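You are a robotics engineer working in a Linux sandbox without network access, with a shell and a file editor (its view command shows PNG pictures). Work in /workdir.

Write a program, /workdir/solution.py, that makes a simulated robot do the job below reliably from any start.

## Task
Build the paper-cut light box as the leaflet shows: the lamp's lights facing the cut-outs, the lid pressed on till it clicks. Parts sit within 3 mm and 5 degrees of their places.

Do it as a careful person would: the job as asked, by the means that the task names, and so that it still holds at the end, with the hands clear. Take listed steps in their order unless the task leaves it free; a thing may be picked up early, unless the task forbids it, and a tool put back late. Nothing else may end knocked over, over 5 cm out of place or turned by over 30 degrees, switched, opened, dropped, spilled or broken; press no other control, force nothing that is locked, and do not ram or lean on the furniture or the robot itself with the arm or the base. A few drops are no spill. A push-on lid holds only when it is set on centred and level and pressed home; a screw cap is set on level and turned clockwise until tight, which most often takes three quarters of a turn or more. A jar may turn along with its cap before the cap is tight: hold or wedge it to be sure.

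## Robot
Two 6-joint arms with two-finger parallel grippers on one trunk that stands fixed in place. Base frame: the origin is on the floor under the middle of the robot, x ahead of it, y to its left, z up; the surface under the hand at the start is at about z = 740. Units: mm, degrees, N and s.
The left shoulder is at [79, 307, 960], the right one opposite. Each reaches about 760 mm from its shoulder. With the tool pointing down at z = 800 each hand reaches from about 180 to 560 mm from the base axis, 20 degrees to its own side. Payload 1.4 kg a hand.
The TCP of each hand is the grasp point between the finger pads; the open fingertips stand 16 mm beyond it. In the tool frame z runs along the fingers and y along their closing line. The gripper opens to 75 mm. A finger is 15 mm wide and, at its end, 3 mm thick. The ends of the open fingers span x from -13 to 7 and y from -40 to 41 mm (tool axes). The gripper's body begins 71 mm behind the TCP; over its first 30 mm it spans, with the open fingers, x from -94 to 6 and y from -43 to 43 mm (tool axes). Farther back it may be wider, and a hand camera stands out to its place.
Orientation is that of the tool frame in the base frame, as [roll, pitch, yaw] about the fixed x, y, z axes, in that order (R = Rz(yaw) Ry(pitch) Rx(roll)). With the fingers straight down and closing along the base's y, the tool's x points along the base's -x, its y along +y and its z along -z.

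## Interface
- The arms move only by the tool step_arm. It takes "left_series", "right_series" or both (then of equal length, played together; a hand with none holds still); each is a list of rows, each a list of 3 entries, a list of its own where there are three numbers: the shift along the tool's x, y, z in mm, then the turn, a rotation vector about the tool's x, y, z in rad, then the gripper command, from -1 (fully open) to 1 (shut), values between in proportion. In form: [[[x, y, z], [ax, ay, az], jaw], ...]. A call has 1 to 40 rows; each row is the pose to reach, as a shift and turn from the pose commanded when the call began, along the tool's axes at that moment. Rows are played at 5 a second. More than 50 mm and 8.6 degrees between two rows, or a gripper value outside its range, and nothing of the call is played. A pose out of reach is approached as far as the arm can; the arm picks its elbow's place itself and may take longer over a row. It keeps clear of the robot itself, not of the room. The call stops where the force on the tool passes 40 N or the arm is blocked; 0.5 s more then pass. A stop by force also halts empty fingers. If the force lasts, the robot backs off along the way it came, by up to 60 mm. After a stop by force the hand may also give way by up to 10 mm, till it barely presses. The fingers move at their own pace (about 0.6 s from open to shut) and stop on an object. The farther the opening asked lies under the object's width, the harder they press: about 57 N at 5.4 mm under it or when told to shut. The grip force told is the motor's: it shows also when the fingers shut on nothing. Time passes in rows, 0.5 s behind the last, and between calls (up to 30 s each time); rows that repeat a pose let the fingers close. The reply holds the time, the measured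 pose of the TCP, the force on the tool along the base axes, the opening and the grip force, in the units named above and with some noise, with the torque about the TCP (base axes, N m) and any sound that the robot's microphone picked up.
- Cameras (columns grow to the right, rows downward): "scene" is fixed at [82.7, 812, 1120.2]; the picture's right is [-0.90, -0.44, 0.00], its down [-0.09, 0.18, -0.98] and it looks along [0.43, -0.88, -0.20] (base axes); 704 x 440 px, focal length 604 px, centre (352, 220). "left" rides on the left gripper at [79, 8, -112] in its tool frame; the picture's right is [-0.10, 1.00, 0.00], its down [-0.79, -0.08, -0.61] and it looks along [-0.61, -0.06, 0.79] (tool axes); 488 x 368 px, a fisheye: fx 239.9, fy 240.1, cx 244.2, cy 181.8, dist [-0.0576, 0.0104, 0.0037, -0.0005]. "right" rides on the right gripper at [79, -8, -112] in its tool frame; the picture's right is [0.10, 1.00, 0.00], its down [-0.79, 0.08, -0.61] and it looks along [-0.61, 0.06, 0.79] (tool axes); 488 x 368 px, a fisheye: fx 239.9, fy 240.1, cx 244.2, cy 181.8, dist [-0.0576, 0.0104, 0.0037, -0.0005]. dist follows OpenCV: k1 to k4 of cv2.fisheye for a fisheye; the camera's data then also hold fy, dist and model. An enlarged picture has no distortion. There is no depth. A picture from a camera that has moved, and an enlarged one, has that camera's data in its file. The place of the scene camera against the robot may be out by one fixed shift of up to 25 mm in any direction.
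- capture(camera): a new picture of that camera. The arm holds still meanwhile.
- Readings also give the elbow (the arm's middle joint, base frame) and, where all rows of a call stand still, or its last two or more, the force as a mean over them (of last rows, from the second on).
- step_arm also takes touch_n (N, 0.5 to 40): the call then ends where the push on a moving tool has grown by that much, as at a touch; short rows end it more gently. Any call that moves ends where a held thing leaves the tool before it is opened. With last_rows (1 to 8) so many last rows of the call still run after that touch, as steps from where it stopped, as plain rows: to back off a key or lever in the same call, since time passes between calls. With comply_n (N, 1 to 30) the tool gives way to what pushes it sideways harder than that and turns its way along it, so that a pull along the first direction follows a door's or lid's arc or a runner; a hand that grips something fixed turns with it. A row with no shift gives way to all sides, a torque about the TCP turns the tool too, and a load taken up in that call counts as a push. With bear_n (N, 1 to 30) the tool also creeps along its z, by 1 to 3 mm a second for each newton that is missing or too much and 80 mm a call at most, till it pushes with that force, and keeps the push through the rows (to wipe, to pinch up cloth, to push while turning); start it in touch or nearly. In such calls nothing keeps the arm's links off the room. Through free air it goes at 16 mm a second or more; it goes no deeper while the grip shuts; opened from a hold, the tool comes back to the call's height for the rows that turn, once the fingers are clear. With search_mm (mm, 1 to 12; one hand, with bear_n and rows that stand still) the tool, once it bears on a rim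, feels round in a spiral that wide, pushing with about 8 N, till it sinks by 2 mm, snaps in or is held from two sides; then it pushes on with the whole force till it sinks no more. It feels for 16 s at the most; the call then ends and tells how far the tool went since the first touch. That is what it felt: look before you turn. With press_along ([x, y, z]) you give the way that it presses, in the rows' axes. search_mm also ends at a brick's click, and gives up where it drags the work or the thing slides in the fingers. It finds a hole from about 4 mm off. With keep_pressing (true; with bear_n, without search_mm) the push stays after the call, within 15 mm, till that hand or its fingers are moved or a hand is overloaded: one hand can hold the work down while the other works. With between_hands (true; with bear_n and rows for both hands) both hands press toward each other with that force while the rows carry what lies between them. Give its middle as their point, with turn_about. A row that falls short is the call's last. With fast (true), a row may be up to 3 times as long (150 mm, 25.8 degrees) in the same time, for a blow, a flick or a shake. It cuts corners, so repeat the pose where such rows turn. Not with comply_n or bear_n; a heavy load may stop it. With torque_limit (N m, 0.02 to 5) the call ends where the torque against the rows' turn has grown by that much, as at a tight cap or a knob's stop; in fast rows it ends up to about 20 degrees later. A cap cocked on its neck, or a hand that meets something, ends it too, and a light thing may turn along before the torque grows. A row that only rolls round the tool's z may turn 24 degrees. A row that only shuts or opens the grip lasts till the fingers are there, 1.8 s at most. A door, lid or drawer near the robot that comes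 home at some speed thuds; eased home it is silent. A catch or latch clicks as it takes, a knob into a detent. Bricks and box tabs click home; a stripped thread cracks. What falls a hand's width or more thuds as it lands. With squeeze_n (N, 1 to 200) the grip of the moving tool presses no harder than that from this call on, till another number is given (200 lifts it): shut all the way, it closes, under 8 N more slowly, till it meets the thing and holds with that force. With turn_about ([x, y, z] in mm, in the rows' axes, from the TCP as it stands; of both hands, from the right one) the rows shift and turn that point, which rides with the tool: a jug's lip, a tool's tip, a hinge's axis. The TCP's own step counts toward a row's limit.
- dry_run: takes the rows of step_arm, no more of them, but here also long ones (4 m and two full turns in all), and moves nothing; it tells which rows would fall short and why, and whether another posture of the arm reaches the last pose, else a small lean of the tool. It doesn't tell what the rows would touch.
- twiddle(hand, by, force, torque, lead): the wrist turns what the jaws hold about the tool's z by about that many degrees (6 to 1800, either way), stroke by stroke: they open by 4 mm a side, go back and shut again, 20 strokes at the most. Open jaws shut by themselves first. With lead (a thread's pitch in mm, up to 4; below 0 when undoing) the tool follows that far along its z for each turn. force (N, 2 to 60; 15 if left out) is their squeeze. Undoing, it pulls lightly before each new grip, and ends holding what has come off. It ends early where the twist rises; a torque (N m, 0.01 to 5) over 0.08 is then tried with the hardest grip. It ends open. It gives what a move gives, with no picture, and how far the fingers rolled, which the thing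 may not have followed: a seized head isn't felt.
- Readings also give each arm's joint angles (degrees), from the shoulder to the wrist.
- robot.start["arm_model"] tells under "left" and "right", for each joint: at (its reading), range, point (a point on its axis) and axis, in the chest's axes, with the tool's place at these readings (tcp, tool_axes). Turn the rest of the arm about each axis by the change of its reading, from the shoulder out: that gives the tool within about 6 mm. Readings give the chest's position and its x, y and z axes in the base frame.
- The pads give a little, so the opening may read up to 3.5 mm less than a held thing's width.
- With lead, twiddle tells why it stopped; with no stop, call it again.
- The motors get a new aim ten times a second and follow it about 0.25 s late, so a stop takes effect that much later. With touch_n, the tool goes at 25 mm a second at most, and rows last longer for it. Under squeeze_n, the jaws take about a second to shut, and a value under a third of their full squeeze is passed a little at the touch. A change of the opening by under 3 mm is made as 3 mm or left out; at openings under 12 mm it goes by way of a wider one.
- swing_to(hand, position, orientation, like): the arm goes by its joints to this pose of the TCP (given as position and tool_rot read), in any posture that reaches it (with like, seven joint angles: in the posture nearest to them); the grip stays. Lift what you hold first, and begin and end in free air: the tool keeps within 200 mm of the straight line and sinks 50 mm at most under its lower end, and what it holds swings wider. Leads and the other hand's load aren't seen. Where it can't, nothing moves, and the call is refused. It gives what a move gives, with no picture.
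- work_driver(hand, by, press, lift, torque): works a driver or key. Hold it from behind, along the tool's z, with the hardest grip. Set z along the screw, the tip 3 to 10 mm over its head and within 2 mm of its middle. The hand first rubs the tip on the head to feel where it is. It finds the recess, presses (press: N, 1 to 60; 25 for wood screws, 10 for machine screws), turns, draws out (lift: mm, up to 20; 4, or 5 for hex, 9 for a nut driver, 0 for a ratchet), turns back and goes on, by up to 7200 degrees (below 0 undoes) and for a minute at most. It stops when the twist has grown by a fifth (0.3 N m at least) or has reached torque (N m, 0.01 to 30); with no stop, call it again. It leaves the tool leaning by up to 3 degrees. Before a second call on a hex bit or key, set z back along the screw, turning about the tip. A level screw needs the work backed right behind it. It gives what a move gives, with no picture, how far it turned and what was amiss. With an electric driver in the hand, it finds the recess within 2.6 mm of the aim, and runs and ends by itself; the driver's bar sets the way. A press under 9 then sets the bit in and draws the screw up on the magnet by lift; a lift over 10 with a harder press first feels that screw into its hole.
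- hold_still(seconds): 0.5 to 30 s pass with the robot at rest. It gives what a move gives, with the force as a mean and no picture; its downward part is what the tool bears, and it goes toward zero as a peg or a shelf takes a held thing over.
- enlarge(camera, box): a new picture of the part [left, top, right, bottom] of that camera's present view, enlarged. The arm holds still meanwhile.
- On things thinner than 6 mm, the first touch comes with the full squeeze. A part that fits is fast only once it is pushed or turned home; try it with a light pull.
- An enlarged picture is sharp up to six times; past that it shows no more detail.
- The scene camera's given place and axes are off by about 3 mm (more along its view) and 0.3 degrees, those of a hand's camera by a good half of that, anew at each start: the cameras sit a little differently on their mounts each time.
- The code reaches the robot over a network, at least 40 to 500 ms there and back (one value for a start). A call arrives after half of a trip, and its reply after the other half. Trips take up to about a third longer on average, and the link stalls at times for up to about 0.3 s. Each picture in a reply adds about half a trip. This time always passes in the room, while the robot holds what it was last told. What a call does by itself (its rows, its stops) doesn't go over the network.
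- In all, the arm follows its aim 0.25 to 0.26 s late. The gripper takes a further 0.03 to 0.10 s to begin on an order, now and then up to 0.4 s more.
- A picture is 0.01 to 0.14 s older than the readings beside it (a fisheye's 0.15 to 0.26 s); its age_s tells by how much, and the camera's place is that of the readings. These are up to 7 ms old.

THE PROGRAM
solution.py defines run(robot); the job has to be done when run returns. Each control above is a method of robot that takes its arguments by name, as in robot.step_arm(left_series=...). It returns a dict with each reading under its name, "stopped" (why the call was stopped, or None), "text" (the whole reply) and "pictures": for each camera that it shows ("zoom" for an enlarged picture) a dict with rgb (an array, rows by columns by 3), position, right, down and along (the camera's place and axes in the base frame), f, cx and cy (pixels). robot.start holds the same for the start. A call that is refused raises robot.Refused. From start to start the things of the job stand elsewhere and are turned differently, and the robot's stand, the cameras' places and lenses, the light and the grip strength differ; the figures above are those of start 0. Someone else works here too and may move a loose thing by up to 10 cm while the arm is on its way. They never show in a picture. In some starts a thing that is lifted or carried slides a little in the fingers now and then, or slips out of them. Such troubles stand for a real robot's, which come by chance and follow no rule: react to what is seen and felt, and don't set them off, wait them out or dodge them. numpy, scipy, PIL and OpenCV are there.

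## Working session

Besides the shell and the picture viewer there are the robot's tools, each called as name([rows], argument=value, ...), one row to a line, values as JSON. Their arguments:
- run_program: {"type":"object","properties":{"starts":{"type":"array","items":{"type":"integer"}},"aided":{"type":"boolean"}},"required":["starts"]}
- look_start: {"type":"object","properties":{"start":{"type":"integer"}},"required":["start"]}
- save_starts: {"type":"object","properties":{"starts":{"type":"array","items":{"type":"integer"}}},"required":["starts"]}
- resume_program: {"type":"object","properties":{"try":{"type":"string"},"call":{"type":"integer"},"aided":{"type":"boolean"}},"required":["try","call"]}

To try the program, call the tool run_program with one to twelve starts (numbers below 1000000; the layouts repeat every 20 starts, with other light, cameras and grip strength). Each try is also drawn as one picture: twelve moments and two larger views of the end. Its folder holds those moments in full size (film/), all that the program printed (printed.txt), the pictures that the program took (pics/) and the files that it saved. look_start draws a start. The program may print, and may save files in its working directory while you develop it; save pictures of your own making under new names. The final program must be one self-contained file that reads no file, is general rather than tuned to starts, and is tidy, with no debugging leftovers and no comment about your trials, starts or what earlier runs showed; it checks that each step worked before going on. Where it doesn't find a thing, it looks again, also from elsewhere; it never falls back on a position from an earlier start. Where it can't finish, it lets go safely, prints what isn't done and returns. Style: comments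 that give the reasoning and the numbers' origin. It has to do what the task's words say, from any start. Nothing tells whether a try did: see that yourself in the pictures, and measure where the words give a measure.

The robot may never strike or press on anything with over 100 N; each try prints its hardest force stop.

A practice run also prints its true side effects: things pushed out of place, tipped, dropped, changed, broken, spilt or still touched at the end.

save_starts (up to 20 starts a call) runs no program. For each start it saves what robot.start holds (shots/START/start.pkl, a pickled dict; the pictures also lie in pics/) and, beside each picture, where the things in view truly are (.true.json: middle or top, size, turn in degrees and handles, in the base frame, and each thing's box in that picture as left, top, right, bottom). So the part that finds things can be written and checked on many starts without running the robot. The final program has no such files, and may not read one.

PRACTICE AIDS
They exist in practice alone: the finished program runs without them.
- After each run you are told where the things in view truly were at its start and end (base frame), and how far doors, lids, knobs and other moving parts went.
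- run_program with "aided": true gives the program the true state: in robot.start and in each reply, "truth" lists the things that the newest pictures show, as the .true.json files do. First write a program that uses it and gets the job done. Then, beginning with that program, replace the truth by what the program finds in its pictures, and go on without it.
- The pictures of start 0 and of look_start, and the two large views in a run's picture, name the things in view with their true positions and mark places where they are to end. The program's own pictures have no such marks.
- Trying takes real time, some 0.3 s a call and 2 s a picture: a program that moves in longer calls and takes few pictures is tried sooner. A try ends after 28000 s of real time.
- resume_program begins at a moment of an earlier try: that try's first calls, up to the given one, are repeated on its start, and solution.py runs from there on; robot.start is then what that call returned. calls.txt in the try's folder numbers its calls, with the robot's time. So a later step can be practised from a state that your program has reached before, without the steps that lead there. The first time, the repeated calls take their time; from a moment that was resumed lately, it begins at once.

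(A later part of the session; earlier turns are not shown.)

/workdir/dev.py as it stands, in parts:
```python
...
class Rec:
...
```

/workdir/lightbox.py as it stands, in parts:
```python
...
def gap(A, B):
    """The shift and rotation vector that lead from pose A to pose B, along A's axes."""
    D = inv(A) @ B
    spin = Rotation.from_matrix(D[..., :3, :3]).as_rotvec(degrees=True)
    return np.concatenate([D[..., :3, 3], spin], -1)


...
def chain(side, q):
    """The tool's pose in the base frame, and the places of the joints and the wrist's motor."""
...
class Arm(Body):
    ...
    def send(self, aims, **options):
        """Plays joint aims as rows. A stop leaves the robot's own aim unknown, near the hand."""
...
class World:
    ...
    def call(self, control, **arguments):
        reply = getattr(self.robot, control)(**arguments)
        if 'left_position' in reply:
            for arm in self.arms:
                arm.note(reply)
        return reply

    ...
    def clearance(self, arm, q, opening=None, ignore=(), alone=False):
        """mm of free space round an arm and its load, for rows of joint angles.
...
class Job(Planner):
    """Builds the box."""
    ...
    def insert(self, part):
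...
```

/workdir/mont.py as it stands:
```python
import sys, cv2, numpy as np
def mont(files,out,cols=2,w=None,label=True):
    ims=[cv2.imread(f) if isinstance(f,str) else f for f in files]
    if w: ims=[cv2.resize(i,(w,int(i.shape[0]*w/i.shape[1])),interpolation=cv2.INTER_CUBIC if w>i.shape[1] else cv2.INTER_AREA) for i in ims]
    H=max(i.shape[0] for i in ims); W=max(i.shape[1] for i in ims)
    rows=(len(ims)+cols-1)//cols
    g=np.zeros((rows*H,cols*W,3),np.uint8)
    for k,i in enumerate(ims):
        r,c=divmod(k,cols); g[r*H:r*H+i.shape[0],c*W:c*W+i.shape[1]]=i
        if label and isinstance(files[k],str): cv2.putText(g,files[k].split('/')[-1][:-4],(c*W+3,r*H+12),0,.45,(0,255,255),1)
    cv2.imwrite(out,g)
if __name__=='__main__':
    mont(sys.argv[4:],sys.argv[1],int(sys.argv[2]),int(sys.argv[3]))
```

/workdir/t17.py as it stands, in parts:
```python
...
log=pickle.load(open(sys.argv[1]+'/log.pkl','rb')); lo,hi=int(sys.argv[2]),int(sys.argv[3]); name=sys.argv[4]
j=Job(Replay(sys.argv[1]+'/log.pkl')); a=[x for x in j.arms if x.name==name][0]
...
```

```bash
cd /workdir && cat src/g_job.py; cat dev.py; cat solution.py
```

```text
# ------------------------------------------------------------------------------------ the job

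IN_HOLDER = [.3, 1, .1, .1, 1, .2]     # slacks of a panel: it has 0.8 mm of play in its holder,
IN_HAND = [1.5, 4, 4, 3, 1, 1]         # may turn and slide between the pads,
IN_SLOT = [1, 1, 3, 1, .3, .3]         # and is guided in the frame
LID_IN_HAND = [2, 2, 2, 3, 3, 3]


class Job(Planner):
    """Builds the box."""

    def close_in(self, arm, part, grip, slack):
        """Lowers the open fingers round a part, correcting by the hand's own camera.

        Says whether the part was there.
        """
        arm.opening = thickness(part) + 36
        self.go(arm, part.pose @ raised(grip, APPROACH))
        for height in (15, 0, 0):
            expected = part.pose
            fit = self.look([arm], part, slack)
            if fit.support(part) < LIKELY - .1 or norm(gap(expected, part.pose)[:3]) > 15:
                arm.glide(raised(arm.pose, APPROACH))
                return False
            tool = part.pose @ raised(grip, height)
            if norm(gap(arm.pose, tool)[:3]) > 8:
                arm.glide(tool)
            # Across the fingers it has to be right, along them less so.
            probes = np.array([[0, 0, 10], [-45, 0, -10], [0, 0, -45]])
            arm.settle(Goal(tool, probes, tool, [2, 1.2, 2]), 3)
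        return True

    def clasp(self, arm, part):
        """Shuts the fingers and checks that they stop on the part. The pads give up to 3.5 mm."""
        if not max(.2, thickness(part) - 4) < arm.grip(0) < thickness(part) + 6:
            arm.grip(thickness(part) + 36)
            arm.glide(raised(arm.pose, APPROACH))
            raise Trouble(f'the fingers missed the {part.name}')

    def hold(self, arm, part):
        """Notes a part as held. The flat pads bring it square between them."""
        part.attach(arm)
        across = part.place[:3, 0] if part is not self.lid else None
        if across is not None:
            R = Rotation.align_vectors([0, np.sign(across[1]), 0], across)[0].as_matrix()
            part.place = pose(R=R) @ part.place
            part.place[1, 3] = 0

    def take(self, part):
        """Draws a panel from its holder. Returns whether this grip can seat it."""
        arm, grip, tilt, direct = self.plan_take(part)
        if not self.close_in(arm, part, swivelled(grip, turn(1, -tilt)), {part: IN_HOLDER}):
            raise Trouble(f'the {part.name} is not seen in its holder')
        self.clasp(arm, part)
        # As it rises, the panel gains play and tips till it lies along the tilted fingers.
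        out = part.pose @ pose([0, 0, HOLDER_HEIGHT], turn(1, -tilt))
        self.hold(arm, part)
        arm.glide(out @ inv(part.place), step=3, free=False)
        arm.glide(raised(arm.pose, LIFT - HOLDER_HEIGHT), free=False)
        return direct

    def hand_over(self, part):
        """Passes a panel to the other hand. Returns whether the new grip can seat it."""
        giver, taker = part.parent, self.other(part.parent)
        self.look([giver], part, {part: IN_HAND})
        place, grip, direct = self.plan_hand_over(part)
        self.go(giver, place @ inv(part.place))
        self.look([giver], part, {part: IN_HAND})
        if not self.close_in(taker, part, grip, {giver: HAND_SLACK}):
            raise Trouble(f'the {taker.name} camera does not see the {part.name}')
        self.clasp(taker, part)
        away = part.pose @ raised(inv(part.place), APPROACH)
        self.hold(taker, part)
        giver.grip(thickness(part) + 30)
        giver.glide(away)
        return direct

    def carrying(self, part, height, tolerance=1):
        """The goal that holds a part over its place, judged at its lower corners and aloft."""
        marks = np.r_[part.shape.corners[::2], [.6 * part.shape.hull[1] * [0, 0, 1]]]
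        return Goal(self.seat_pose(part, height) @ inv(part.place), moved(part.place, marks),
                    self.frame.pose, tolerance)

    def mouth(self, part):
        """Points round the rim where a part goes in."""
        width = max(8, part.shape.hull[1, 0])
        return moved(self.seat_pose(part, RIM), grid((-width, width), span(68, 34), [1]))

    def measure(self, part, closely=False):
        """Looks with both hands at a part and the frame. Says whether both were made out."""
        slack = LID_IN_HAND if part is self.lid else IN_HAND if part.parent in self.arms else IN_SLOT
        focus = np.r_[self.mouth(part), moved(part.pose, .7 * part.shape.corners)]
        fit = self.look(self.arms, part, {part: slack}, focus if closely else None)
        return min(fit.support(part), fit.support(self.frame)) > LIKELY

    def bring_over(self, part):
        """Carries a part over its place, with the other hand looking on from a slant."""
        arm = part.parent
        for _ in range(4):
            if self.carrying(part, HOVER, 8).miss(arm) > 1:
                self.go(arm, self.carrying(part, HOVER).tool)
            targets = np.r_[self.mouth(part), moved(part.pose, part.shape.points[::12])]
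            self.watch(self.other(arm), targets,
                       lambda way: -6 * (abs(way[:, 0]) - .65) ** 2 - 7 * (way[:, 2] - .52) ** 2)
            if self.measure(part, closely=True) and self.carrying(part, HOVER, 25).miss(arm) < 1:
                return
        raise Trouble(f'the {part.name} is not seen over the frame')

    def line_up(self, part):
        """Brings a part to 4 mm over the rim, within a third of what its slot catches."""
        arm, tolerance = part.parent, [.8, 1.2, 2.5]
        arm.glide(self.carrying(part, RIM + 4).tool, step=4)
        for leniency in (1.2, 1.4, 1.7, 2, 2.2, 2.4):
            arm.settle(self.carrying(part, RIM + 4, tolerance), 4)
            seen = self.measure(part, closely=True)
            if seen and self.carrying(part, RIM + 4, tolerance).miss(arm) < leniency:
                return True
        return False

    def slide_down(self, part):
        """Lowers a panel into its slot in stages. Says whether it went in, and not astray."""
        arm = part.parent
        release = release_heights(part, self.frame, inv(part.place)[None])[0]
        for height in sorted({RIB_TOP - 12, max(70, release), release}, reverse=True):
            arm.glide(self.carrying(part, height).tool, step=4, free=False)
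            arm.settle(self.carrying(part, height, [1.2, 1.5, 3]), 1)
            if not self.measure(part) or self.carrying(part, height, [5, 6, 8]).miss(arm) > 1:
                return False
        return True

    def insert(self, part):
        arm = part.parent
        for _ in range(4):
            self.bring_over(part)
            if self.line_up(part) and self.slide_down(part):
                break
            arm.glide(raised(arm.pose, HOVER - part.pose[2, 3]), step=4, free=False)
        else:
            raise Trouble(f'the {part.name} does not go into its slot')
        part.attach(self.frame)
        arm.grip(thickness(part) + 13)
        part.place = inv(self.frame.pose) @ self.seat_pose(part, FLOOR)
        arm.glide(raised(arm.pose, 25), free=False)
        self.measure(part, closely=True)

    def fit_panel(self, part):
        direct = self.take(part)
        for _ in range(3):
            direct = direct or self.hand_over(part)
        self.insert(part)

    def take_lid(self):
        lid = self.lid
        for _ in range(4):
            arm, grip = self.plan_lid()
            expected = lid.pose
            if self.close_in(arm, lid, grip, {lid: STANDING}):
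                self.clasp(arm, lid)
                self.hold(arm, lid)
                arm.glide(raised(arm.pose, LIFT), step=4, free=False)
                return
            if norm(gap(expected, lid.pose)[:3]) < 15:
                self.find_loose(lid)
        raise Trouble('the lid could not be taken')

    def press_lid(self):
        """Sets the lid into the rim and presses ever harder. Says whether it clicked."""
        lid, arm = self.lid, self.lid.parent
        replies = [arm.glide(self.carrying(lid, RIM - 5).tool, step=3, free=False)]
        self.measure(lid)
        if self.carrying(lid, RIM - 4, [3, 3, 3]).miss(arm) > 1:
            return False
        rest = arm.q
        for newtons in range(3, 34, 3):
            replies.append(arm.press(rest, newtons))
            if any('snap' in reply['text'] for reply in replies) or replies[-1]['stopped']:
                break
        arm.press(arm.q, 0)
        return any('snap' in reply['text'] for reply in replies)

    def close_box(self):
        lid = self.lid
        self.take_lid()
        arm = lid.parent
        for _ in range(4):
            self.bring_over(lid)
            if self.line_up(lid) and self.press_lid():
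                break
            arm.glide(raised(arm.pose, HOVER - lid.pose[2, 3]), step=4, free=False)
        else:
            raise Trouble('the lid does not click home')
        lid.attach(self.frame)
        arm.grip(thickness(lid) + 30)
        arm.glide(raised(arm.pose, APPROACH), free=False)
        self.measure(lid, closely=True)

    def build(self):
        self.survey()
        for part in self.cards + [self.lamp]:
            self.fit_panel(part)
        self.close_box()
        for arm in self.arms:
            self.park(arm)


def run(robot):
    try:
        Job(robot).build()
    except (Trouble, robot.Refused) as trouble:
        print('Not finished:', trouble)
import sys,time,pickle,os; sys.path.insert(0,'/workdir')
import lightbox as lb
from lightbox import *
from mont import mont
np.set_printoptions(precision=2,suppress=True,linewidth=200)
def overlay(fit,shot,s=1):
    im=cv2.resize(shot.rgb[...,::-1],None,fx=s,fy=s,interpolation=cv2.INTER_CUBIC)
    for v in fit.visible([shot]):
        f,n,off,st,sh=fit.match(v,2)
        for a,w,o in zip(shot.project(moved(v[1].pose,v[2])),st,off):
            cv2.circle(im,tuple(((a+.5)*s).astype(int)),1 if s>1 else 0,(0,255,0) if w>.3 and abs(o)<shot.zoom**.6 else (0,0,255),-1)
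    return im
def desc(G): return f'th {np.degrees(np.arctan2(G[1,2],-G[2,2])):.1f} cam {"top" if G[2,0]>0 else "low"} tcp {G[:3,3].round(1)}'
class Replay:
    class Refused(Exception): pass
        s.log=pickle.load(open(path,'rb')); s.start=s.log[0][2]; s.i=0
    def __getattr__(s,n):
        def f(**k):
            s.i+=1
            if s.i>=len(s.log) or s.log[s.i][0]!=n: raise EOFError(f'replay ends at {s.i} {n}')
            o=dict(s.log[s.i][2])
            if 'pictures' in o: o['pictures']={c:{**p,'rgb':cv2.imdecode(p['png'],1)} if 'png' in p else p for c,p in o['pictures'].items()}
            return o
        return f
class Rec:
    def __init__(s,r): s.r=r; s.start=r.start; s.log=[('start',{},r.start)]; s.Refused=r.Refused; s.i=0
    def __getattr__(s,n):
        def f(**k):
            o=getattr(s.r,n)(**k); s.i+=1
            c=dict(o)
            if c.get('pictures'): c['pictures']={a:{**{x:y for x,y in p.items() if x!='rgb'},'png':cv2.imencode('.png',p['rgb'])[1]} for a,p in o['pictures'].items()}
            s.log.append((n,k,c))
            if o.get('stopped'): print('   STOPPED',s.i,o['stopped'])
            for l in o.get('text','').split('\n'):
                if any(w in l.lower() for w in('sound','click','thud','heard','short','note')): print('   TEXT',s.i,l)
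            return o
        return f
def instrument(j,rec,folder='.'):
    n=[0]; os.makedirs(folder+'/fits',exist_ok=True); t0=time.time()
    def wrap(o,name,after=None,before=None):
        g=getattr(o,name,None)
        if g is None: return
        def f(*a,**k):
            if before: before(*a,**k)
            r=g(*a,**k)
            if after: after(r,*a,**k)
            return r
        setattr(o,name,f)
    def looked(f,arms,part=None,slack=None,focus=None):
        n[0]+=1
        ims=[overlay(f,s) for s in f.shots]
        cv2.imwrite(f'{folder}/fits/{n[0]:03d}.jpg',np.hstack([np.pad(i,((0,488-i.shape[0]),(0,488-i.shape[1]),(0,0))) for i in ims]),[cv2.IMWRITE_JPEG_QUALITY,88])
        s=f'   [{n[0]} c{rec.i}] '+''.join(a.name[0] for a in arms)+f' brd {f.support(j.board):.2f} frm {f.support(j.frame):.2f} {gap(pose(),j.frame.pose)[[0,1,5]].round(1)} anc {[int(f.anchors[a]) for a in arms]}'
        if part:
            s+=f' part {f.support(part):.2f}/{f.seen[part]:.0f}'
            if len(arms)==2: s+=f' seat {gap(j.seat_pose(part,0),part.pose).round(1)}'
            else: s+=f' at {gap(pose(),part.pose).round(1)}'
            h=part.parent if part.parent in arms else arms[0] if len(arms)==1 else None
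            if h: G=inv(part.pose)@h.pose; s+=f' {desc(G)} n {np.degrees(G[0,[0,2]]).round(1)} w {h.width}'
        print(s)
    wrap(j,'look',looked)
    wrap(j,'search_near',before=lambda b,*a:print('    search',b.name,f'{a[1].support(b):.2f}'))
    wrap(j,'search_mat',lambda r,b,*a:print('    mat',b.name,r,gap(pose(),b.pose).round(1)))
    wrap(j,'plan_take',lambda r,p:print(f'== {p.name} t={time.time()-t0:.0f} c{rec.i}',r[0].name,desc(r[1]),r[2:]))
    wrap(j,'plan_hand_over',lambda r,p:print('  HAND',gap(pose(),r[0]).round(),desc(r[1]),r[2]))
    wrap(j,'plan_lid',lambda r:print(f'== lid t={time.time()-t0:.0f} c{rec.i}',r[0].name,np.degrees(np.arccos(-r[1][2,2])).round()))
    wrap(j,'survey',lambda r:print('board',gap(pose(),j.board_pose),[(c.name,c.pose[:2,3]) for c in j.cards]))
    for m in ('line_up','slide_down','press_lid','close_in'): wrap(j,m,lambda r,*a,m=m:None if r else print('  FAIL',m))
    for a in j.arms:
        wrap(a,'grip',lambda r,o,a=a:print('  grip',a.name,o,'->',r,f'c{rec.i}'))
        wrap(a,'press',lambda r,q,nw,a=a:print('  press',nw,r.get(a.name+'_mean force'),(a.q-q).round(1)))
    wrap(j,'route',lambda r,a,*x,**k:None if r else print('  no route',a.name))
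import sys; sys.path.insert(0,'/workdir')
from dev import *
import traceback
def run(robot):
    r=Rec(robot); j=Job(r); t=time.time(); instrument(j,r)
    try: j.build()
    except Exception: print(traceback.format_exc())
    pickle.dump(r.log,open('log.pkl','wb')); print('time',time.time()-t,'calls',r.i)
```

```bash
cd /workdir && cat t17.py && cat > solution.py <<'EOF'
import sys; sys.path.insert(0,'/workdir')
from dev import *
import traceback
def run(robot):
    r=Rec(robot); j=Job(r); t=time.time()
    out=[]
    try:
        arm=j.arms[1]
        def rec(tag):
            out.append((tag,r.log[-1][2]['time_s'],arm.aim.copy(),arm.q.copy()))
            print(tag,r.log[-1][2]['time_s'],'q-q0',arm.q-q0,'aim-q',arm.aim-arm.q)
        for q0 in (np.array([-5.,25,75,35,130,20]),np.array([-10.,5,95,75,95,10])):
            print('clear',j.clearance(arm,q0[None]),chain(-1,q0)[0][:3,3])
            a0=arm.aim.copy()
            arm.send(list(np.linspace(a0,q0,25)[1:])); rec('arrive')
            for s in (.5,.5,1,2,5,10):
                j.call('hold_still',seconds=s); rec(f'hold{s}')
            for k in range(2):
                arm.send([arm.aim]*3); rec('same')
            for sg in (1,-1,1):
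                for k in range(14):
                    arm.send([arm.aim+sg*.3]); rec(f'step{sg}')
                for s in (.5,2,5):
                    j.call('hold_still',seconds=s); rec(f'hold{s}')
            for amp in (1,2,3):
                c=q0.copy()
                arm.send([c+amp*(-1)**k*(1-k/10) for k in range(10)]+[c]); rec(f'dither{amp}')
                j.call('hold_still',seconds=2); rec(f'hold2')
    except Exception: print(traceback.format_exc())
    pickle.dump(out,open('ident.pkl','wb'));pickle.dump(r.log,open('log.pkl','wb')); print('time',time.time()-t,'calls',r.i)
EOF
python3 - <<'EOF'
import sys; sys.path.insert(0,'/workdir')
from lightbox import *
for q0 in (np.array([-5.,25,75,35,130,20]),np.array([-10.,5,95,75,95,10])):
    print(chain(-1,q0)[0].round(2))
EOF
```

```text
from dev import *
log=pickle.load(open(sys.argv[1]+'/log.pkl','rb')); lo,hi=int(sys.argv[2]),int(sys.argv[3]); name=sys.argv[4]
j=Job(Replay(sys.argv[1]+'/log.pkl')); a=[x for x in j.arms if x.name==name][0]
cmd=chain(a.side,a.q)[0]
for i,(n,k,o) in enumerate(log):
    if i==0: continue
    if n=='step_arm':
        s=k.get(name+'_series')
        if s: cmd=cmd@twist(np.r_[s[-1][0],np.degrees(s[-1][1])])
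        a.note(o)
        if lo<=i<=hi: print(i,o['time_s'],'rows',len(s) if s else 0,'aim',joints_for(a.side,cmd),'q',a.q,'d',joints_for(a.side,cmd)-a.q)
    elif n=='capture' and k['camera']==name and lo<=i<=hi:
        p=o['pictures'][name]; C=pose(p['position'],Rotation.from_matrix(np.c_[p['right'],p['down'],p['along']]).as_matrix())
        print(i,o.get('time_s'),'picture q',joints_for(a.side,C@inv(a.mount)), gap(chain(a.side,a.q)[0],C@inv(a.mount)))
T=chain(a.side,np.array([26,53,55,20,32,-33.])+np.r_[np.zeros((1,6)),np.eye(6)*.01])[0]; J=gap(T[0],T[1:]).T/.01
print(J@[0,-.2,.7,-.7,0,.54])
[[-4.80000e-01  7.30000e-01  4.80000e-01  5.53050e+02]
 [ 3.10000e-01  6.60000e-01 -6.90000e-01 -4.38870e+02]
 [-8.20000e-01 -1.90000e-01 -5.40000e-01  1.03733e+03]
 [ 0.00000e+00  0.00000e+00  0.00000e+00  1.00000e+00]]
[[-9.3000e-01  3.5000e-01  7.0000e-02  3.2715e+02]
 [ 3.4000e-01  9.3000e-01 -1.0000e-01 -3.5409e+02]
 [-1.0000e-01 -7.0000e-02 -9.9000e-01  9.9634e+02]
 [ 0.0000e+00  0.0000e+00  0.0000e+00  1.0000e+00]]
```

run_program(starts=[3,12])

```text
start 3: the program ran to its end; ended at 100 s after 61 calls; force stops 0; side effects: none; picture: runs/014_start3/film.png
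truly, at the start (base frame, mm): snowman cut-out middle [540.0, -150.0, 798.0], turned -90.0 degrees; fir tree cut-out middle [430.0, 300.0, 798.0], turned -90.0 degrees; village cut-out middle [430.0, -150.0, 798.0], turned -90.0 degrees; mountain cut-out middle [620.0, 300.0, 798.0], turned -90.0 degrees; night sky cut-out middle [525.0, 300.0, 798.0], turned -90.0 degrees; battery lamp panel middle [635.0, -150.0, 797.0], turned -90.0 degrees; light box lid middle [450.0, 84.0, 767.0], turned 75.0 degrees
truly, at the end (base frame, mm): snowman cut-out middle [540.0, -150.0, 798.0], turned -90.0 degrees; fir tree cut-out middle [430.0, 300.0, 798.0], turned -90.0 degrees; village cut-out middle [430.0, -150.0, 798.0], turned -90.0 degrees; mountain cut-out middle [620.0, 300.0, 798.0], turned -90.0 degrees; night sky cut-out middle [525.0, 300.0, 798.0], turned -90.0 degrees; battery lamp panel middle [635.0, -150.0, 797.0], turned -90.0 degrees; light box lid middle [450.0, 84.0, 767.0], turned 75.0 degrees
8 -0.9  -0.6 ]
hold2 70.7 q-q0 [0.34 1.59 0.68 1.39 0.9  0.62] aim-q [-0.34 -1.59 -0.68 -1.39 -0.9  -0.62]
hold5 76.4 q-q0 [0.34 1.5  0.59 1.31 0.9  0.6 ] aim-q [-0.34 -1.5  -0.59 -1.31 -0.9  -0.6 ]
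step1 77.4 q-q0 [0.38 1.36 0.63 0.82 0.9  0.61] aim-q [-0.08 -1.06 -0.33 -0.52 -0.6  -0.31]
step1 78.5 q-q0 [0.56 1.37 0.59 0.9  0.88 0.6 ] aim-q [ 0.04 -0.77  0.01 -0.3  -0.28 -0.  ]
step1 79.3 q-q0 [0.62 1.39 0.57 0.9  0.88 0.67] aim-q [ 0.28 -0.49  0.33 -0.    0.02  0.23]
step1 80.3 q-q0 [0.79 1.39 0.88 0.88 0.9  0.69] aim-q [ 0.41 -0.19  0.32  0.32  0.3   0.51]
step1 81.2 q-q0 [1.13 1.41 1.3  0.9  0.91 0.72] aim-q [0.37 0.09 0.2  0.6  0.59 0.78]
step1 82.1 q-q0 [1.36 1.41 1.34 1.13 0.93 1.09] aim-q [0.44 0.39 0.46 0.67 0.87 0.71]
step1 83.1 q-q0 [1.85 1.41 1.89 1.21 1.21 1.4 ] aim-q [0.25 0.69 0.21 0.89 0.89 0.7 ]
step1 84.0 q-q0 [1.94 1.39 2.2  1.29 1.26 1.61] aim-q [0.46 1.01 0.2  1.11 1.14 0.79]
step1 84.8 q-q0 [2.28 1.46 2.25 1.77 1.41 1.81] aim-q [0.42 1.24 0.45 0.93 1.29 0.89]
step1 85.8 q-q0 [2.65 1.68 2.27 2.1  2.   2.47] aim-q [0.35 1.32 0.73 0.9  1.   0.53]
step1 86.7 q-q0 [3.   1.8  2.79 2.19 2.4  2.61] aim-q [0.3  1.5  0.51 1.11 0.9  0.69]
step1 87.5 q-q0 [3.16 2.39 2.8  2.89 2.5  2.9 ] aim-q [0.44 1.21 0.8  0.71 1.1  0.7 ]
step1 88.5 q-q0 [3.51 2.37 3.53 2.89 2.68 3.08] aim-q [0.39 1.53 0.37 1.01 1.22 0.82]
step1 89.6 q-q0 [3.91 3.19 3.57 3.86 3.18 3.91] aim-q [0.29 1.01 0.63 0.34 1.02 0.29]
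hold0.5 90.8 q-q0 [3.92 3.19 3.59 3.88 3.22 3.93] aim-q [0.28 1.01 0.61 0.32 0.98 0.27]
hold2 93.5 q-q0 [3.93 3.21 3.6  3.89 3.19 3.89] aim-q [0.27 0.99 0.6  0.31 1.01 0.31]
hold5 99.2 q-q0 [3.97 3.21 3.68 3.89 3.2  3.88] aim-q [0.23 0.99 0.52 0.31 1.   0.32]
Traceback (most recent call last):
  File "solution.py", line 27, in run
    arm.send([c+amp*(-1)**k*(1-k/10) for k in range(10)]+[c]); rec(f'dither{amp}')
    ~~~~~~~~^^^^^^^^^^^^^^^^^^^^^^^^^^^^^^^^^^^^^^^^^^^^^^^^^
  File "/workdir/lightbox.py", line 640, in send
    reply = self.world.call('step_arm', **{self.name + '_series': rows}, **options)
  File "/workdir/lightbox.py", line 785, in call
    reply = getattr(self.robot, control)(**arguments)
  File "/workdir/dev.py", line 30, in f
    o=getattr(s.r,n)(**k); s.i+=1
Refused: row 1 steps farther than a row can; nothing moved

time 55.23548364639282 calls 60

start 12: the program ran to its end; ended at 92 s after 61 calls; force stops 0; side effects: none; picture: runs/014_start12/film.png
truly, at the start (base frame, mm): snowman cut-out middle [390.0, -250.0, 798.0], turned -90.0 degrees; fir tree cut-out middle [280.0, 200.0, 798.0], turned -90.0 degrees; village cut-out middle [280.0, -250.0, 798.0], turned -90.0 degrees; mountain cut-out middle [470.0, 200.0, 798.0], turned -90.0 degrees; night sky cut-out middle [375.0, 200.0, 798.0], turned -90.0 degrees; battery lamp panel middle [485.0, -250.0, 797.0], turned -90.0 degrees; light box lid middle [296.0, 29.0, 767.0], turned -76.0 degrees; light box frame middle [430.0, -25.0, 806.0], turned -90.0 degrees; light box board middle [370.0, -25.0, 753.0], turned -90.0 degrees; light box leaflet middle [637.0, 80.0, 873.0], turned -89.0 degrees
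truly, at the end (base frame, mm): snowman cut-out middle [390.0, -250.0, 798.0], turned -90.0 degrees; fir tree cut-out middle [280.0, 200.0, 798.0], turned -90.0 degrees; village cut-out middle [280.0, -250.0, 798.0], turned -90.0 degrees; mountain cut-out middle [470.0, 200.0, 798.0], turned -90.0 degrees; night sky cut-out middle [375.0, 200.0, 798.0], turned -90.0 degrees; battery lamp panel middle [485.0, -250.0, 797.0], turned -90.0 degrees; light box lid middle [296.0, 29.0, 767.0], turned -76.0 degrees; light box frame middle [430.0, -25.0, 806.0], turned -90.0 degrees; light box board middle [370.0, -25.0, 753.0], turned -90.0 degrees; jute twine middle [880.0, -455.0, 777.0], turned 90.0 degrees; light box leaflet middle [637.0, 80.0, 873.0], turned -89.0 degrees
77 -0.68]
hold2 65.8 q-q0 [0.3  1.61 0.97 1.08 0.81 0.69] aim-q [-0.3  -1.61 -0.97 -1.08 -0.81 -0.69]
hold5 71.4 q-q0 [0.26 1.53 0.88 1.05 0.81 0.7 ] aim-q [-0.26 -1.53 -0.88 -1.05 -0.81 -0.7 ]
step1 72.2 q-q0 [0.32 1.54 0.87 0.83 0.79 0.71] aim-q [-0.02 -1.24 -0.57 -0.53 -0.49 -0.41]
step1 73.1 q-q0 [0.5  1.5  0.89 0.8  0.79 0.69] aim-q [ 0.1  -0.9  -0.29 -0.2  -0.19 -0.09]
step1 73.9 q-q0 [0.58 1.57 0.87 0.8  0.82 0.78] aim-q [ 0.32 -0.67  0.03  0.1   0.08  0.12]
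step1 74.7 q-q0 [0.71 1.56 0.85 0.8  0.83 0.78] aim-q [ 0.49 -0.36  0.35  0.4   0.37  0.42]
step1 75.6 q-q0 [1.11 1.53 1.57 0.78 0.89 0.82] aim-q [ 0.39 -0.03 -0.07  0.72  0.61  0.68]
step1 76.4 q-q0 [1.4  1.64 1.5  1.   0.89 1.27] aim-q [0.4  0.16 0.3  0.8  0.91 0.53]
step1 77.4 q-q0 [1.73 1.59 1.88 1.01 1.09 1.41] aim-q [0.37 0.51 0.22 1.09 1.01 0.69]
step1 78.2 q-q0 [2.02 1.63 2.19 1.6  1.58 1.88] aim-q [0.38 0.77 0.21 0.8  0.82 0.52]
step1 78.9 q-q0 [2.19 1.63 2.18 2.13 1.7  2.18] aim-q [0.51 1.07 0.52 0.57 1.   0.52]
step1 79.7 q-q0 [2.7  1.68 2.31 2.31 2.05 2.34] aim-q [0.3  1.32 0.69 0.69 0.95 0.66]
step1 80.5 q-q0 [2.8  1.92 2.71 2.3  2.2  2.42] aim-q [0.5  1.38 0.59 1.   1.1  0.88]
step1 81.3 q-q0 [3.12 2.62 2.7  2.99 2.47 3.01] aim-q [0.48 0.98 0.9  0.61 1.13 0.59]
step1 82.1 q-q0 [3.5  2.62 3.39 2.96 2.98 3.2 ] aim-q [0.4  1.28 0.51 0.94 0.92 0.7 ]
step1 83.0 q-q0 [3.8  2.95 3.59 3.3  3.13 3.49] aim-q [0.4  1.25 0.61 0.9  1.07 0.71]
hold0.5 84.0 q-q0 [3.82 3.01 3.62 3.41 3.1  3.49] aim-q [0.38 1.19 0.58 0.79 1.1  0.71]
hold2 86.6 q-q0 [3.83 3.07 3.59 3.51 3.13 3.52] aim-q [0.37 1.13 0.61 0.69 1.07 0.68]
hold5 92.2 q-q0 [3.88 3.1  3.68 3.49 3.2  3.52] aim-q [0.32 1.1  0.52 0.71 1.   0.68]
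Traceback (most recent call last):
  File "solution.py", line 27, in run
    arm.send([c+amp*(-1)**k*(1-k/10) for k in range(10)]+[c]); rec(f'dither{amp}')
    ~~~~~~~~^^^^^^^^^^^^^^^^^^^^^^^^^^^^^^^^^^^^^^^^^^^^^^^^^
  File "/workdir/lightbox.py", line 640, in send
    reply = self.world.call('step_arm', **{self.name + '_series': rows}, **options)
  File "/workdir/lightbox.py", line 785, in call
    reply = getattr(self.robot, control)(**arguments)
  File "/workdir/dev.py", line 30, in f
    o=getattr(s.r,n)(**k); s.i+=1
Refused: row 1 steps farther than a row can; nothing moved

time 53.7376868724823 calls 60
```

```bash
cd /workdir && cat runs/014_start3/printed.txt | head -64; cat runs/014_start12/printed.txt | head -45
```

```text
clear [135.71] [ 553.05 -438.87 1037.33]
arrive 5.5 q-q0 [-0.42 -1.62  2.03  1.02 -1.62 -1.47] aim-q [ 0.42  1.62 -2.03 -1.02  1.62  1.47]
hold0.5 6.7 q-q0 [-0.4  -1.55  1.81  0.53 -1.1  -1.02] aim-q [ 0.4   1.55 -1.81 -0.53  1.1   1.02]
hold0.5 7.8 q-q0 [-0.4  -1.56  1.78  0.52 -1.1  -1.02] aim-q [ 0.4   1.56 -1.78 -0.52  1.1   1.02]
hold1 9.5 q-q0 [-0.37 -1.52  1.73  0.51 -1.03 -1.01] aim-q [ 0.37  1.52 -1.73 -0.51  1.03  1.01]
hold2 12.2 q-q0 [-0.33 -1.49  1.68  0.49 -1.   -0.97] aim-q [ 0.33  1.49 -1.68 -0.49  1.    0.97]
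hold5 17.9 q-q0 [-0.31 -1.43  1.51  0.51 -1.   -0.98] aim-q [ 0.31  1.43 -1.51 -0.51  1.    0.98]
hold10 28.6 q-q0 [-0.29 -1.36  1.35  0.43 -0.99 -0.92] aim-q [ 0.29  1.36 -1.35 -0.43  0.99  0.92]
same 29.9 q-q0 [-0.28 -1.33  1.31  0.43 -0.98 -0.93] aim-q [ 0.28  1.33 -1.31 -0.43  0.98  0.93]
same 31.2 q-q0 [-0.28 -1.32  1.3   0.42 -0.98 -0.93] aim-q [ 0.28  1.32 -1.3  -0.42  0.98  0.93]
step1 32.1 q-q0 [-0.2  -1.18  1.27  0.46 -0.71 -0.5 ] aim-q [ 0.5   1.48 -0.97 -0.16  1.01  0.8 ]
step1 33.0 q-q0 [ 0.28 -0.51  1.2   0.49 -0.37 -0.07] aim-q [ 0.32  1.11 -0.6   0.11  0.97  0.67]
step1 34.1 q-q0 [ 0.67 -0.03  1.21  0.54  0.1   0.47] aim-q [ 0.23  0.93 -0.31  0.36  0.8   0.43]
step1 35.0 q-q0 [ 0.82 -0.03  1.24  0.53  0.28  0.48] aim-q [ 0.38  1.23 -0.04  0.67  0.92  0.72]
step1 35.9 q-q0 [1.15 0.06 1.29 0.51 0.52 0.6 ] aim-q [0.35 1.44 0.21 0.99 0.98 0.9 ]
step1 36.9 q-q0 [1.46 0.87 1.53 1.24 0.89 1.41] aim-q [0.34 0.93 0.27 0.56 0.91 0.39]
step1 37.8 q-q0 [1.66 0.89 1.54 1.22 0.93 1.51] aim-q [0.44 1.21 0.56 0.88 1.17 0.59]
step1 38.7 q-q0 [2.09 1.09 1.8  1.28 1.31 1.6 ] aim-q [0.31 1.31 0.6  1.12 1.09 0.8 ]
step1 39.6 q-q0 [2.36 1.8  1.87 2.1  1.62 2.2 ] aim-q [0.34 0.9  0.83 0.6  1.08 0.5 ]
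step1 40.6 q-q0 [2.57 1.81 2.08 2.2  1.84 2.39] aim-q [0.43 1.19 0.92 0.8  1.16 0.61]
step1 41.5 q-q0 [2.97 2.19 2.32 2.43 2.19 2.49] aim-q [0.33 1.11 0.98 0.87 1.11 0.81]
step1 42.4 q-q0 [3.29 2.42 2.74 2.61 2.66 3.1 ] aim-q [0.31 1.18 0.86 0.99 0.94 0.5 ]
step1 43.3 q-q0 [3.54 2.6  3.31 2.8  2.92 3.19] aim-q [0.36 1.3  0.59 1.1  0.98 0.71]
step1 44.3 q-q0 [3.83 2.78 3.88 2.81 3.13 3.29] aim-q [0.37 1.42 0.32 1.39 1.07 0.91]
hold0.5 45.5 q-q0 [3.91 2.81 4.   2.82 3.21 3.37] aim-q [0.29 1.39 0.2  1.38 0.99 0.83]
hold2 48.2 q-q0 [3.91 2.83 4.04 2.85 3.19 3.38] aim-q [0.29 1.37 0.16 1.35 1.01 0.82]
hold5 53.9 q-q0 [3.97 2.89 4.1  2.91 3.21 3.4 ] aim-q [0.23 1.31 0.1  1.29 0.99 0.8 ]
step-1 55.0 q-q0 [3.8  2.91 4.09 3.68 3.21 3.62] aim-q [ 0.1   0.99 -0.19  0.22  0.69  0.28]
step-1 55.9 q-q0 [3.69 2.99 4.01 3.7  3.21 3.62] aim-q [-0.09  0.61 -0.41 -0.1   0.39 -0.02]
step-1 56.8 q-q0 [3.62 2.97 3.81 3.61 3.2  3.57] aim-q [-0.32  0.33 -0.51 -0.31  0.1  -0.27]
step-1 57.7 q-q0 [3.32 2.93 3.82 3.61 3.22 3.43] aim-q [-0.32  0.07 -0.82 -0.61 -0.22 -0.43]
step-1 58.6 q-q0 [3.07 2.91 3.4  3.61 3.25 3.41] aim-q [-0.37 -0.21 -0.7  -0.91 -0.55 -0.71]
step-1 59.5 q-q0 [2.71 2.89 3.37 3.19 3.02 3.06] aim-q [-0.31 -0.49 -0.97 -0.79 -0.62 -0.66]
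step-1 60.5 q-q0 [2.37 2.89 3.33 3.12 2.72 2.81] aim-q [-0.27 -0.79 -1.23 -1.02 -0.62 -0.71]
step-1 61.4 q-q0 [2.2  2.82 3.34 2.51 2.61 2.39] aim-q [-0.4  -1.02 -1.54 -0.71 -0.81 -0.59]
step-1 62.3 q-q0 [1.89 2.84 2.76 2.35 2.4  2.07] aim-q [-0.39 -1.34 -1.26 -0.85 -0.9  -0.57]
step-1 63.1 q-q0 [1.51 2.73 2.3  2.3  1.89 1.9 ] aim-q [-0.31 -1.53 -1.1  -1.1  -0.69 -0.7 ]
step-1 64.0 q-q0 [1.48 2.52 1.96 2.07 1.8  1.71] aim-q [-0.58 -1.62 -1.06 -1.17 -0.9  -0.81]
step-1 65.0 q-q0 [1.14 2.31 1.43 1.82 1.58 1.31] aim-q [-0.54 -1.71 -0.83 -1.22 -0.98 -0.71]
step-1 65.9 q-q0 [0.67 1.68 1.28 1.61 1.13 1.01] aim-q [-0.37 -1.38 -0.98 -1.31 -0.83 -0.71]
step-1 66.8 q-q0 [0.43 1.57 0.9  1.41 1.01 0.72] aim-q [-0.43 -1.57 -0.9  -1.41 -1.01 -0.72]
hold0.5 68.0 q-q0 [0.35 1.6  0.77 1.38 0.9  0.6 ] aim-q [-0.35 -1.6  -0.77 -1.38 -0.9  -0.6 ]
hold2 70.7 q-q0 [0.34 1.59 0.68 1.39 0.9  0.62] aim-q [-0.34 -1.59 -0.68 -1.39 -0.9  -0.62]
hold5 76.4 q-q0 [0.34 1.5  0.59 1.31 0.9  0.6 ] aim-q [-0.34 -1.5  -0.59 -1.31 -0.9  -0.6 ]
step1 77.4 q-q0 [0.38 1.36 0.63 0.82 0.9  0.61] aim-q [-0.08 -1.06 -0.33 -0.52 -0.6  -0.31]
step1 78.5 q-q0 [0.56 1.37 0.59 0.9  0.88 0.6 ] aim-q [ 0.04 -0.77  0.01 -0.3  -0.28 -0.  ]
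step1 79.3 q-q0 [0.62 1.39 0.57 0.9  0.88 0.67] aim-q [ 0.28 -0.49  0.33 -0.    0.02  0.23]
step1 80.3 q-q0 [0.79 1.39 0.88 0.88 0.9  0.69] aim-q [ 0.41 -0.19  0.32  0.32  0.3   0.51]
step1 81.2 q-q0 [1.13 1.41 1.3  0.9  0.91 0.72] aim-q [0.37 0.09 0.2  0.6  0.59 0.78]
step1 82.1 q-q0 [1.36 1.41 1.34 1.13 0.93 1.09] aim-q [0.44 0.39 0.46 0.67 0.87 0.71]
step1 83.1 q-q0 [1.85 1.41 1.89 1.21 1.21 1.4 ] aim-q [0.25 0.69 0.21 0.89 0.89 0.7 ]
step1 84.0 q-q0 [1.94 1.39 2.2  1.29 1.26 1.61] aim-q [0.46 1.01 0.2  1.11 1.14 0.79]
step1 84.8 q-q0 [2.28 1.46 2.25 1.77 1.41 1.81] aim-q [0.42 1.24 0.45 0.93 1.29 0.89]
step1 85.8 q-q0 [2.65 1.68 2.27 2.1  2.   2.47] aim-q [0.35 1.32 0.73 0.9  1.   0.53]
step1 86.7 q-q0 [3.   1.8  2.79 2.19 2.4  2.61] aim-q [0.3  1.5  0.51 1.11 0.9  0.69]
step1 87.5 q-q0 [3.16 2.39 2.8  2.89 2.5  2.9 ] aim-q [0.44 1.21 0.8  0.71 1.1  0.7 ]
step1 88.5 q-q0 [3.51 2.37 3.53 2.89 2.68 3.08] aim-q [0.39 1.53 0.37 1.01 1.22 0.82]
step1 89.6 q-q0 [3.91 3.19 3.57 3.86 3.18 3.91] aim-q [0.29 1.01 0.63 0.34 1.02 0.29]
hold0.5 90.8 q-q0 [3.92 3.19 3.59 3.88 3.22 3.93] aim-q [0.28 1.01 0.61 0.32 0.98 0.27]
hold2 93.5 q-q0 [3.93 3.21 3.6  3.89 3.19 3.89] aim-q [0.27 0.99 0.6  0.31 1.01 0.31]
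hold5 99.2 q-q0 [3.97 3.21 3.68 3.89 3.2  3.88] aim-q [0.23 0.99 0.52 0.31 1.   0.32]
Traceback (most recent call last):
  File "solution.py", line 27, in run
    arm.send([c+amp*(-1)**k*(1-k/10) for k in range(10)]+[c]); rec(f'dither{amp}')
clear [135.71] [ 553.05 -438.87 1037.33]
arrive 5.4 q-q0 [ 0.32 -1.31  1.63  1.32 -1.42 -0.77] aim-q [-0.32  1.31 -1.63 -1.32  1.42  0.77]
hold0.5 6.5 q-q0 [ 0.3  -1.3   1.52  0.71 -1.12 -0.63] aim-q [-0.3   1.3  -1.52 -0.71  1.12  0.63]
hold0.5 7.6 q-q0 [ 0.28 -1.29  1.5   0.7  -1.09 -0.61] aim-q [-0.28  1.29 -1.5  -0.7   1.09  0.61]
hold1 9.2 q-q0 [ 0.27 -1.27  1.43  0.73 -1.09 -0.62] aim-q [-0.27  1.27 -1.43 -0.73  1.09  0.62]
hold2 11.8 q-q0 [ 0.23 -1.25  1.39  0.7  -1.11 -0.6 ] aim-q [-0.23  1.25 -1.39 -0.7   1.11  0.6 ]
hold5 17.4 q-q0 [ 0.19 -1.19  1.23  0.71 -1.07 -0.6 ] aim-q [-0.19  1.19 -1.23 -0.71  1.07  0.6 ]
hold10 27.9 q-q0 [ 0.12 -1.1   1.02  0.64 -1.01 -0.6 ] aim-q [-0.12  1.1  -1.02 -0.64  1.01  0.6 ]
same 29.1 q-q0 [ 0.11 -1.09  1.02  0.6  -1.   -0.6 ] aim-q [-0.11  1.09 -1.02 -0.6   1.    0.6 ]
same 30.3 q-q0 [ 0.09 -1.09  1.    0.59 -1.04 -0.61] aim-q [-0.09  1.09 -1.   -0.59  1.04  0.61]
step1 31.2 q-q0 [ 0.29 -0.68  1.02  0.61 -0.6  -0.1 ] aim-q [ 0.01  0.98 -0.72 -0.31  0.9   0.4 ]
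step1 32.0 q-q0 [ 0.44 -0.65  1.    0.63 -0.22 -0.01] aim-q [ 0.16  1.25 -0.4  -0.03  0.82  0.61]
step1 32.8 q-q0 [ 0.45 -0.6   0.99  0.62 -0.12  0.06] aim-q [ 0.45  1.5  -0.09  0.28  1.02  0.84]
step1 33.6 q-q0 [0.81 0.11 1.   0.72 0.3  0.63] aim-q [0.39 1.09 0.2  0.48 0.9  0.57]
step1 34.4 q-q0 [1.13 0.13 1.04 0.96 0.49 0.87] aim-q [0.37 1.37 0.46 0.54 1.01 0.63]
step1 35.2 q-q0 [1.33 0.17 1.6  0.99 0.7  0.92] aim-q [0.47 1.63 0.2  0.81 1.1  0.88]
step1 36.0 q-q0 [1.63 0.69 1.68 1.07 1.01 1.53] aim-q [0.47 1.41 0.42 1.03 1.09 0.57]
step1 36.8 q-q0 [1.96 0.92 1.94 1.24 1.28 1.67] aim-q [0.44 1.48 0.46 1.16 1.12 0.73]
step1 37.6 q-q0 [2.24 1.07 2.61 1.23 1.49 1.79] aim-q [0.46 1.63 0.09 1.47 1.21 0.91]
step1 38.4 q-q0 [2.54 1.56 2.59 2.1  1.81 2.41] aim-q [0.46 1.44 0.41 0.9  1.19 0.59]
step1 39.2 q-q0 [2.71 1.79 2.67 2.3  1.9  2.39] aim-q [0.59 1.51 0.63 1.   1.4  0.91]
step1 40.0 q-q0 [3.29 2.21 3.02 2.5  2.6  2.98] aim-q [0.31 1.39 0.58 1.1  1.   0.62]
step1 40.8 q-q0 [3.34 2.29 3.61 2.6  2.59 2.99] aim-q [0.56 1.61 0.29 1.3  1.31 0.91]
step1 41.7 q-q0 [3.88 2.98 3.9  3.31 3.31 3.69] aim-q [0.32 1.22 0.3  0.89 0.89 0.51]
hold0.5 42.8 q-q0 [3.89 2.97 3.93 3.65 3.33 3.69] aim-q [0.31 1.23 0.27 0.55 0.87 0.51]
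hold2 45.4 q-q0 [3.9  3.   3.92 3.69 3.33 3.72] aim-q [0.3  1.2  0.28 0.51 0.87 0.48]
hold5 50.9 q-q0 [3.94 3.02 3.99 3.68 3.33 3.7 ] aim-q [0.26 1.18 0.21 0.52 0.87 0.5 ]
step-1 51.7 q-q0 [3.79 3.   3.97 3.66 3.32 3.62] aim-q [ 0.11  0.9  -0.07  0.24  0.58  0.28]
step-1 52.5 q-q0 [3.68 3.02 3.92 3.7  3.32 3.62] aim-q [-0.08  0.58 -0.32 -0.1   0.28 -0.02]
step-1 53.3 q-q0 [3.61 2.99 3.91 3.59 3.3  3.55] aim-q [-0.31  0.31 -0.61 -0.29  0.   -0.25]
step-1 54.1 q-q0 [3.34 2.96 3.9  3.21 3.29 3.4 ] aim-q [-0.34  0.04 -0.9  -0.21 -0.29 -0.4 ]
step-1 54.9 q-q0 [3.07 2.98 3.86 3.18 3.32 3.31] aim-q [-0.37 -0.28 -1.16 -0.48 -0.62 -0.61]
step-1 55.7 q-q0 [2.63 2.91 3.78 3.08 3.24 2.82] aim-q [-0.23 -0.51 -1.38 -0.68 -0.84 -0.42]
step-1 56.5 q-q0 [2.39 2.9  3.42 2.91 2.94 2.61] aim-q [-0.29 -0.8  -1.32 -0.81 -0.84 -0.51]
step-1 57.3 q-q0 [2.09 2.89 2.94 2.84 2.58 2.49] aim-q [-0.29 -1.09 -1.14 -1.04 -0.78 -0.69]
step-1 58.1 q-q0 [1.93 2.87 2.38 2.69 2.48 2.16] aim-q [-0.43 -1.37 -0.88 -1.19 -0.98 -0.66]
step-1 58.9 q-q0 [1.58 2.85 2.07 2.17 2.18 1.87] aim-q [-0.38 -1.65 -0.87 -0.97 -0.98 -0.67]
step-1 59.7 q-q0 [1.25 2.55 2.08 1.65 1.97 1.59] aim-q [-0.35 -1.65 -1.18 -0.75 -1.07 -0.69]
step-1 60.5 q-q0 [1.01 2.52 1.39 1.68 1.76 1.48] aim-q [-0.41 -1.92 -0.79 -1.08 -1.16 -0.88]
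step-1 61.3 q-q0 [0.63 1.75 1.3  1.3  1.19 0.8 ] aim-q [-0.33 -1.45 -1.   -1.   -0.89 -0.5 ]
step-1 62.1 q-q0 [0.37 1.65 1.2  1.07 0.88 0.7 ] aim-q [-0.37 -1.65 -1.2  -1.07 -0.88 -0.7 ]
hold0.5 63.2 q-q0 [0.33 1.62 1.04 1.12 0.77 0.68] aim-q [-0.33 -1.62 -1.04 -1.12 -0.77 -0.68]
hold2 65.8 q-q0 [0.3  1.61 0.97 1.08 0.81 0.69] aim-q [-0.3  -1.61 -0.97 -1.08 -0.81 -0.69]
hold5 71.4 q-q0 [0.26 1.53 0.88 1.05 0.81 0.7 ] aim-q [-0.26 -1.53 -0.88 -1.05 -0.81 -0.7 ]
step1 72.2 q-q0 [0.32 1.54 0.87 0.83 0.79 0.71] aim-q [-0.02 -1.24 -0.57 -0.53 -0.49 -0.41]
```

```bash
cd /workdir && cat > solution.py <<'EOF'
import sys; sys.path.insert(0,'/workdir')
from dev import *
import traceback
def run(robot):
    r=Rec(robot); j=Job(r); t=time.time()
    out=[]; g=np.random.default_rng(1)
    F=np.array([.38,1.4,.85,.95,1.,.7])
    try:
        arm=j.arms[1]
        def ok(rows):
            T=chain(-1,np.array([arm.aim]+list(rows)))[0]; d=gap(T[:-1],T[1:])
            return norm(d[:,:3],axis=1).max()<48 and norm(d[:,3:],axis=1).max()<8.3
        def do(tag,rows,info):
            if not ok(rows): return
            q=arm.q.copy(); a=arm.aim.copy(); t0=r.log[-1][2]['time_s']; arm.send(rows)
            out.append((tag,info,a,q,np.array(rows),arm.q.copy(),r.log[-1][2]['time_s']-t0))
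        q0=np.array([5.,25,70,45,125,20])
        arm.send(list(np.linspace(arm.aim,q0,25)[1:])); arm.send([arm.q]*2)
        def sgn(): return np.where(g.random(6)<.5+np.clip((q0-arm.q)/10,-.5,.5),1,-1)
        for n,hold in ((150,1),(80,2)):
            for k in range(n):
                A=F*g.uniform(1,3 if hold==1 else 2.2,6)*sgn()*(g.random(6)<.5)
                do(f'P{hold}',[arm.q+A]*hold+[arm.q],A)
        for k in range(60):
            D=g.uniform(0,1,6)*sgn(); top=g.choice([1.5,2,2.5]); c=arm.q+D
            s=np.array([1,1,-1,1,1,1])
            do('D',[c+s*F*a*(-1)**i for i,a in enumerate(np.linspace(top,.8,12))]+[c],(D,top))
        for k in range(100):
            D=g.uniform(.2,3,6)*sgn(); n=g.choice([1,3,6]); c=arm.q
            do('M',[c+D*(i+1)/n+np.sign(D)*F for i in range(n)]+[c+D+np.sign(D)*F]*2+[c+D],(D,n))
    except Exception: print(traceback.format_exc())
    pickle.dump(out,open('ident.pkl','wb')); print('time',time.time()-t,'calls',r.i)
EOF
```

```text
(no output)
```

run_program(starts=[3,12])

```text
start 3: the program ran to its end; ended at 662 s after 383 calls; force stops 0; side effects: none; picture: runs/015_start3/film.png
truly, at the start (base frame, mm): snowman cut-out middle [540.0, -150.0, 798.0], turned -90.0 degrees; fir tree cut-out middle [430.0, 300.0, 798.0], turned -90.0 degrees; village cut-out middle [430.0, -150.0, 798.0], turned -90.0 degrees; mountain cut-out middle [620.0, 300.0, 798.0], turned -90.0 degrees; night sky cut-out middle [525.0, 300.0, 798.0], turned -90.0 degrees; battery lamp panel middle [635.0, -150.0, 797.0], turned -90.0 degrees; light box lid middle [450.0, 84.0, 767.0], turned 75.0 degrees
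truly, at the end (base frame, mm): snowman cut-out middle [540.0, -150.0, 798.0], turned -90.0 degrees; fir tree cut-out middle [430.0, 300.0, 798.0], turned -90.0 degrees; village cut-out middle [430.0, -150.0, 798.0], turned -90.0 degrees; mountain cut-out middle [620.0, 300.0, 798.0], turned -90.0 degrees; night sky cut-out middle [525.0, 300.0, 798.0], turned -90.0 degrees; battery lamp panel middle [635.0, -150.0, 797.0], turned -90.0 degrees; light box lid middle [450.0, 84.0, 767.0], turned 75.0 degrees
time 409.4398136138916 calls 383

start 12: the program ran to its end; ended at 623 s after 382 calls; force stops 0; side effects: none; picture: runs/015_start12/film.png
truly, at the start (base frame, mm): snowman cut-out middle [390.0, -250.0, 798.0], turned -90.0 degrees; fir tree cut-out middle [280.0, 200.0, 798.0], turned -90.0 degrees; village cut-out middle [280.0, -250.0, 798.0], turned -90.0 degrees; mountain cut-out middle [470.0, 200.0, 798.0], turned -90.0 degrees; night sky cut-out middle [375.0, 200.0, 798.0], turned -90.0 degrees; battery lamp panel middle [485.0, -250.0, 797.0], turned -90.0 degrees; light box lid middle [296.0, 29.0, 767.0], turned -76.0 degrees; light box frame middle [430.0, -25.0, 806.0], turned -90.0 degrees; light box board middle [370.0, -25.0, 753.0], turned -90.0 degrees; light box leaflet middle [637.0, 80.0, 873.0], turned -89.0 degrees
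truly, at the end (base frame, mm): snowman cut-out middle [390.0, -250.0, 798.0], turned -90.0 degrees; fir tree cut-out middle [280.0, 200.0, 798.0], turned -90.0 degrees; village cut-out middle [280.0, -250.0, 798.0], turned -90.0 degrees; mountain cut-out middle [470.0, 200.0, 798.0], turned -90.0 degrees; night sky cut-out middle [375.0, 200.0, 798.0], turned -90.0 degrees; battery lamp panel middle [485.0, -250.0, 797.0], turned -90.0 degrees; light box lid middle [296.0, 29.0, 767.0], turned -76.0 degrees; light box frame middle [430.0, -25.0, 806.0], turned -90.0 degrees; light box board middle [370.0, -25.0, 753.0], turned -90.0 degrees; light box leaflet middle [637.0, 80.0, 873.0], turned -89.0 degrees; jute twine middle [880.0, -455.0, 777.0], turned 90.0 degrees
time 394.6607389450073 calls 382
```

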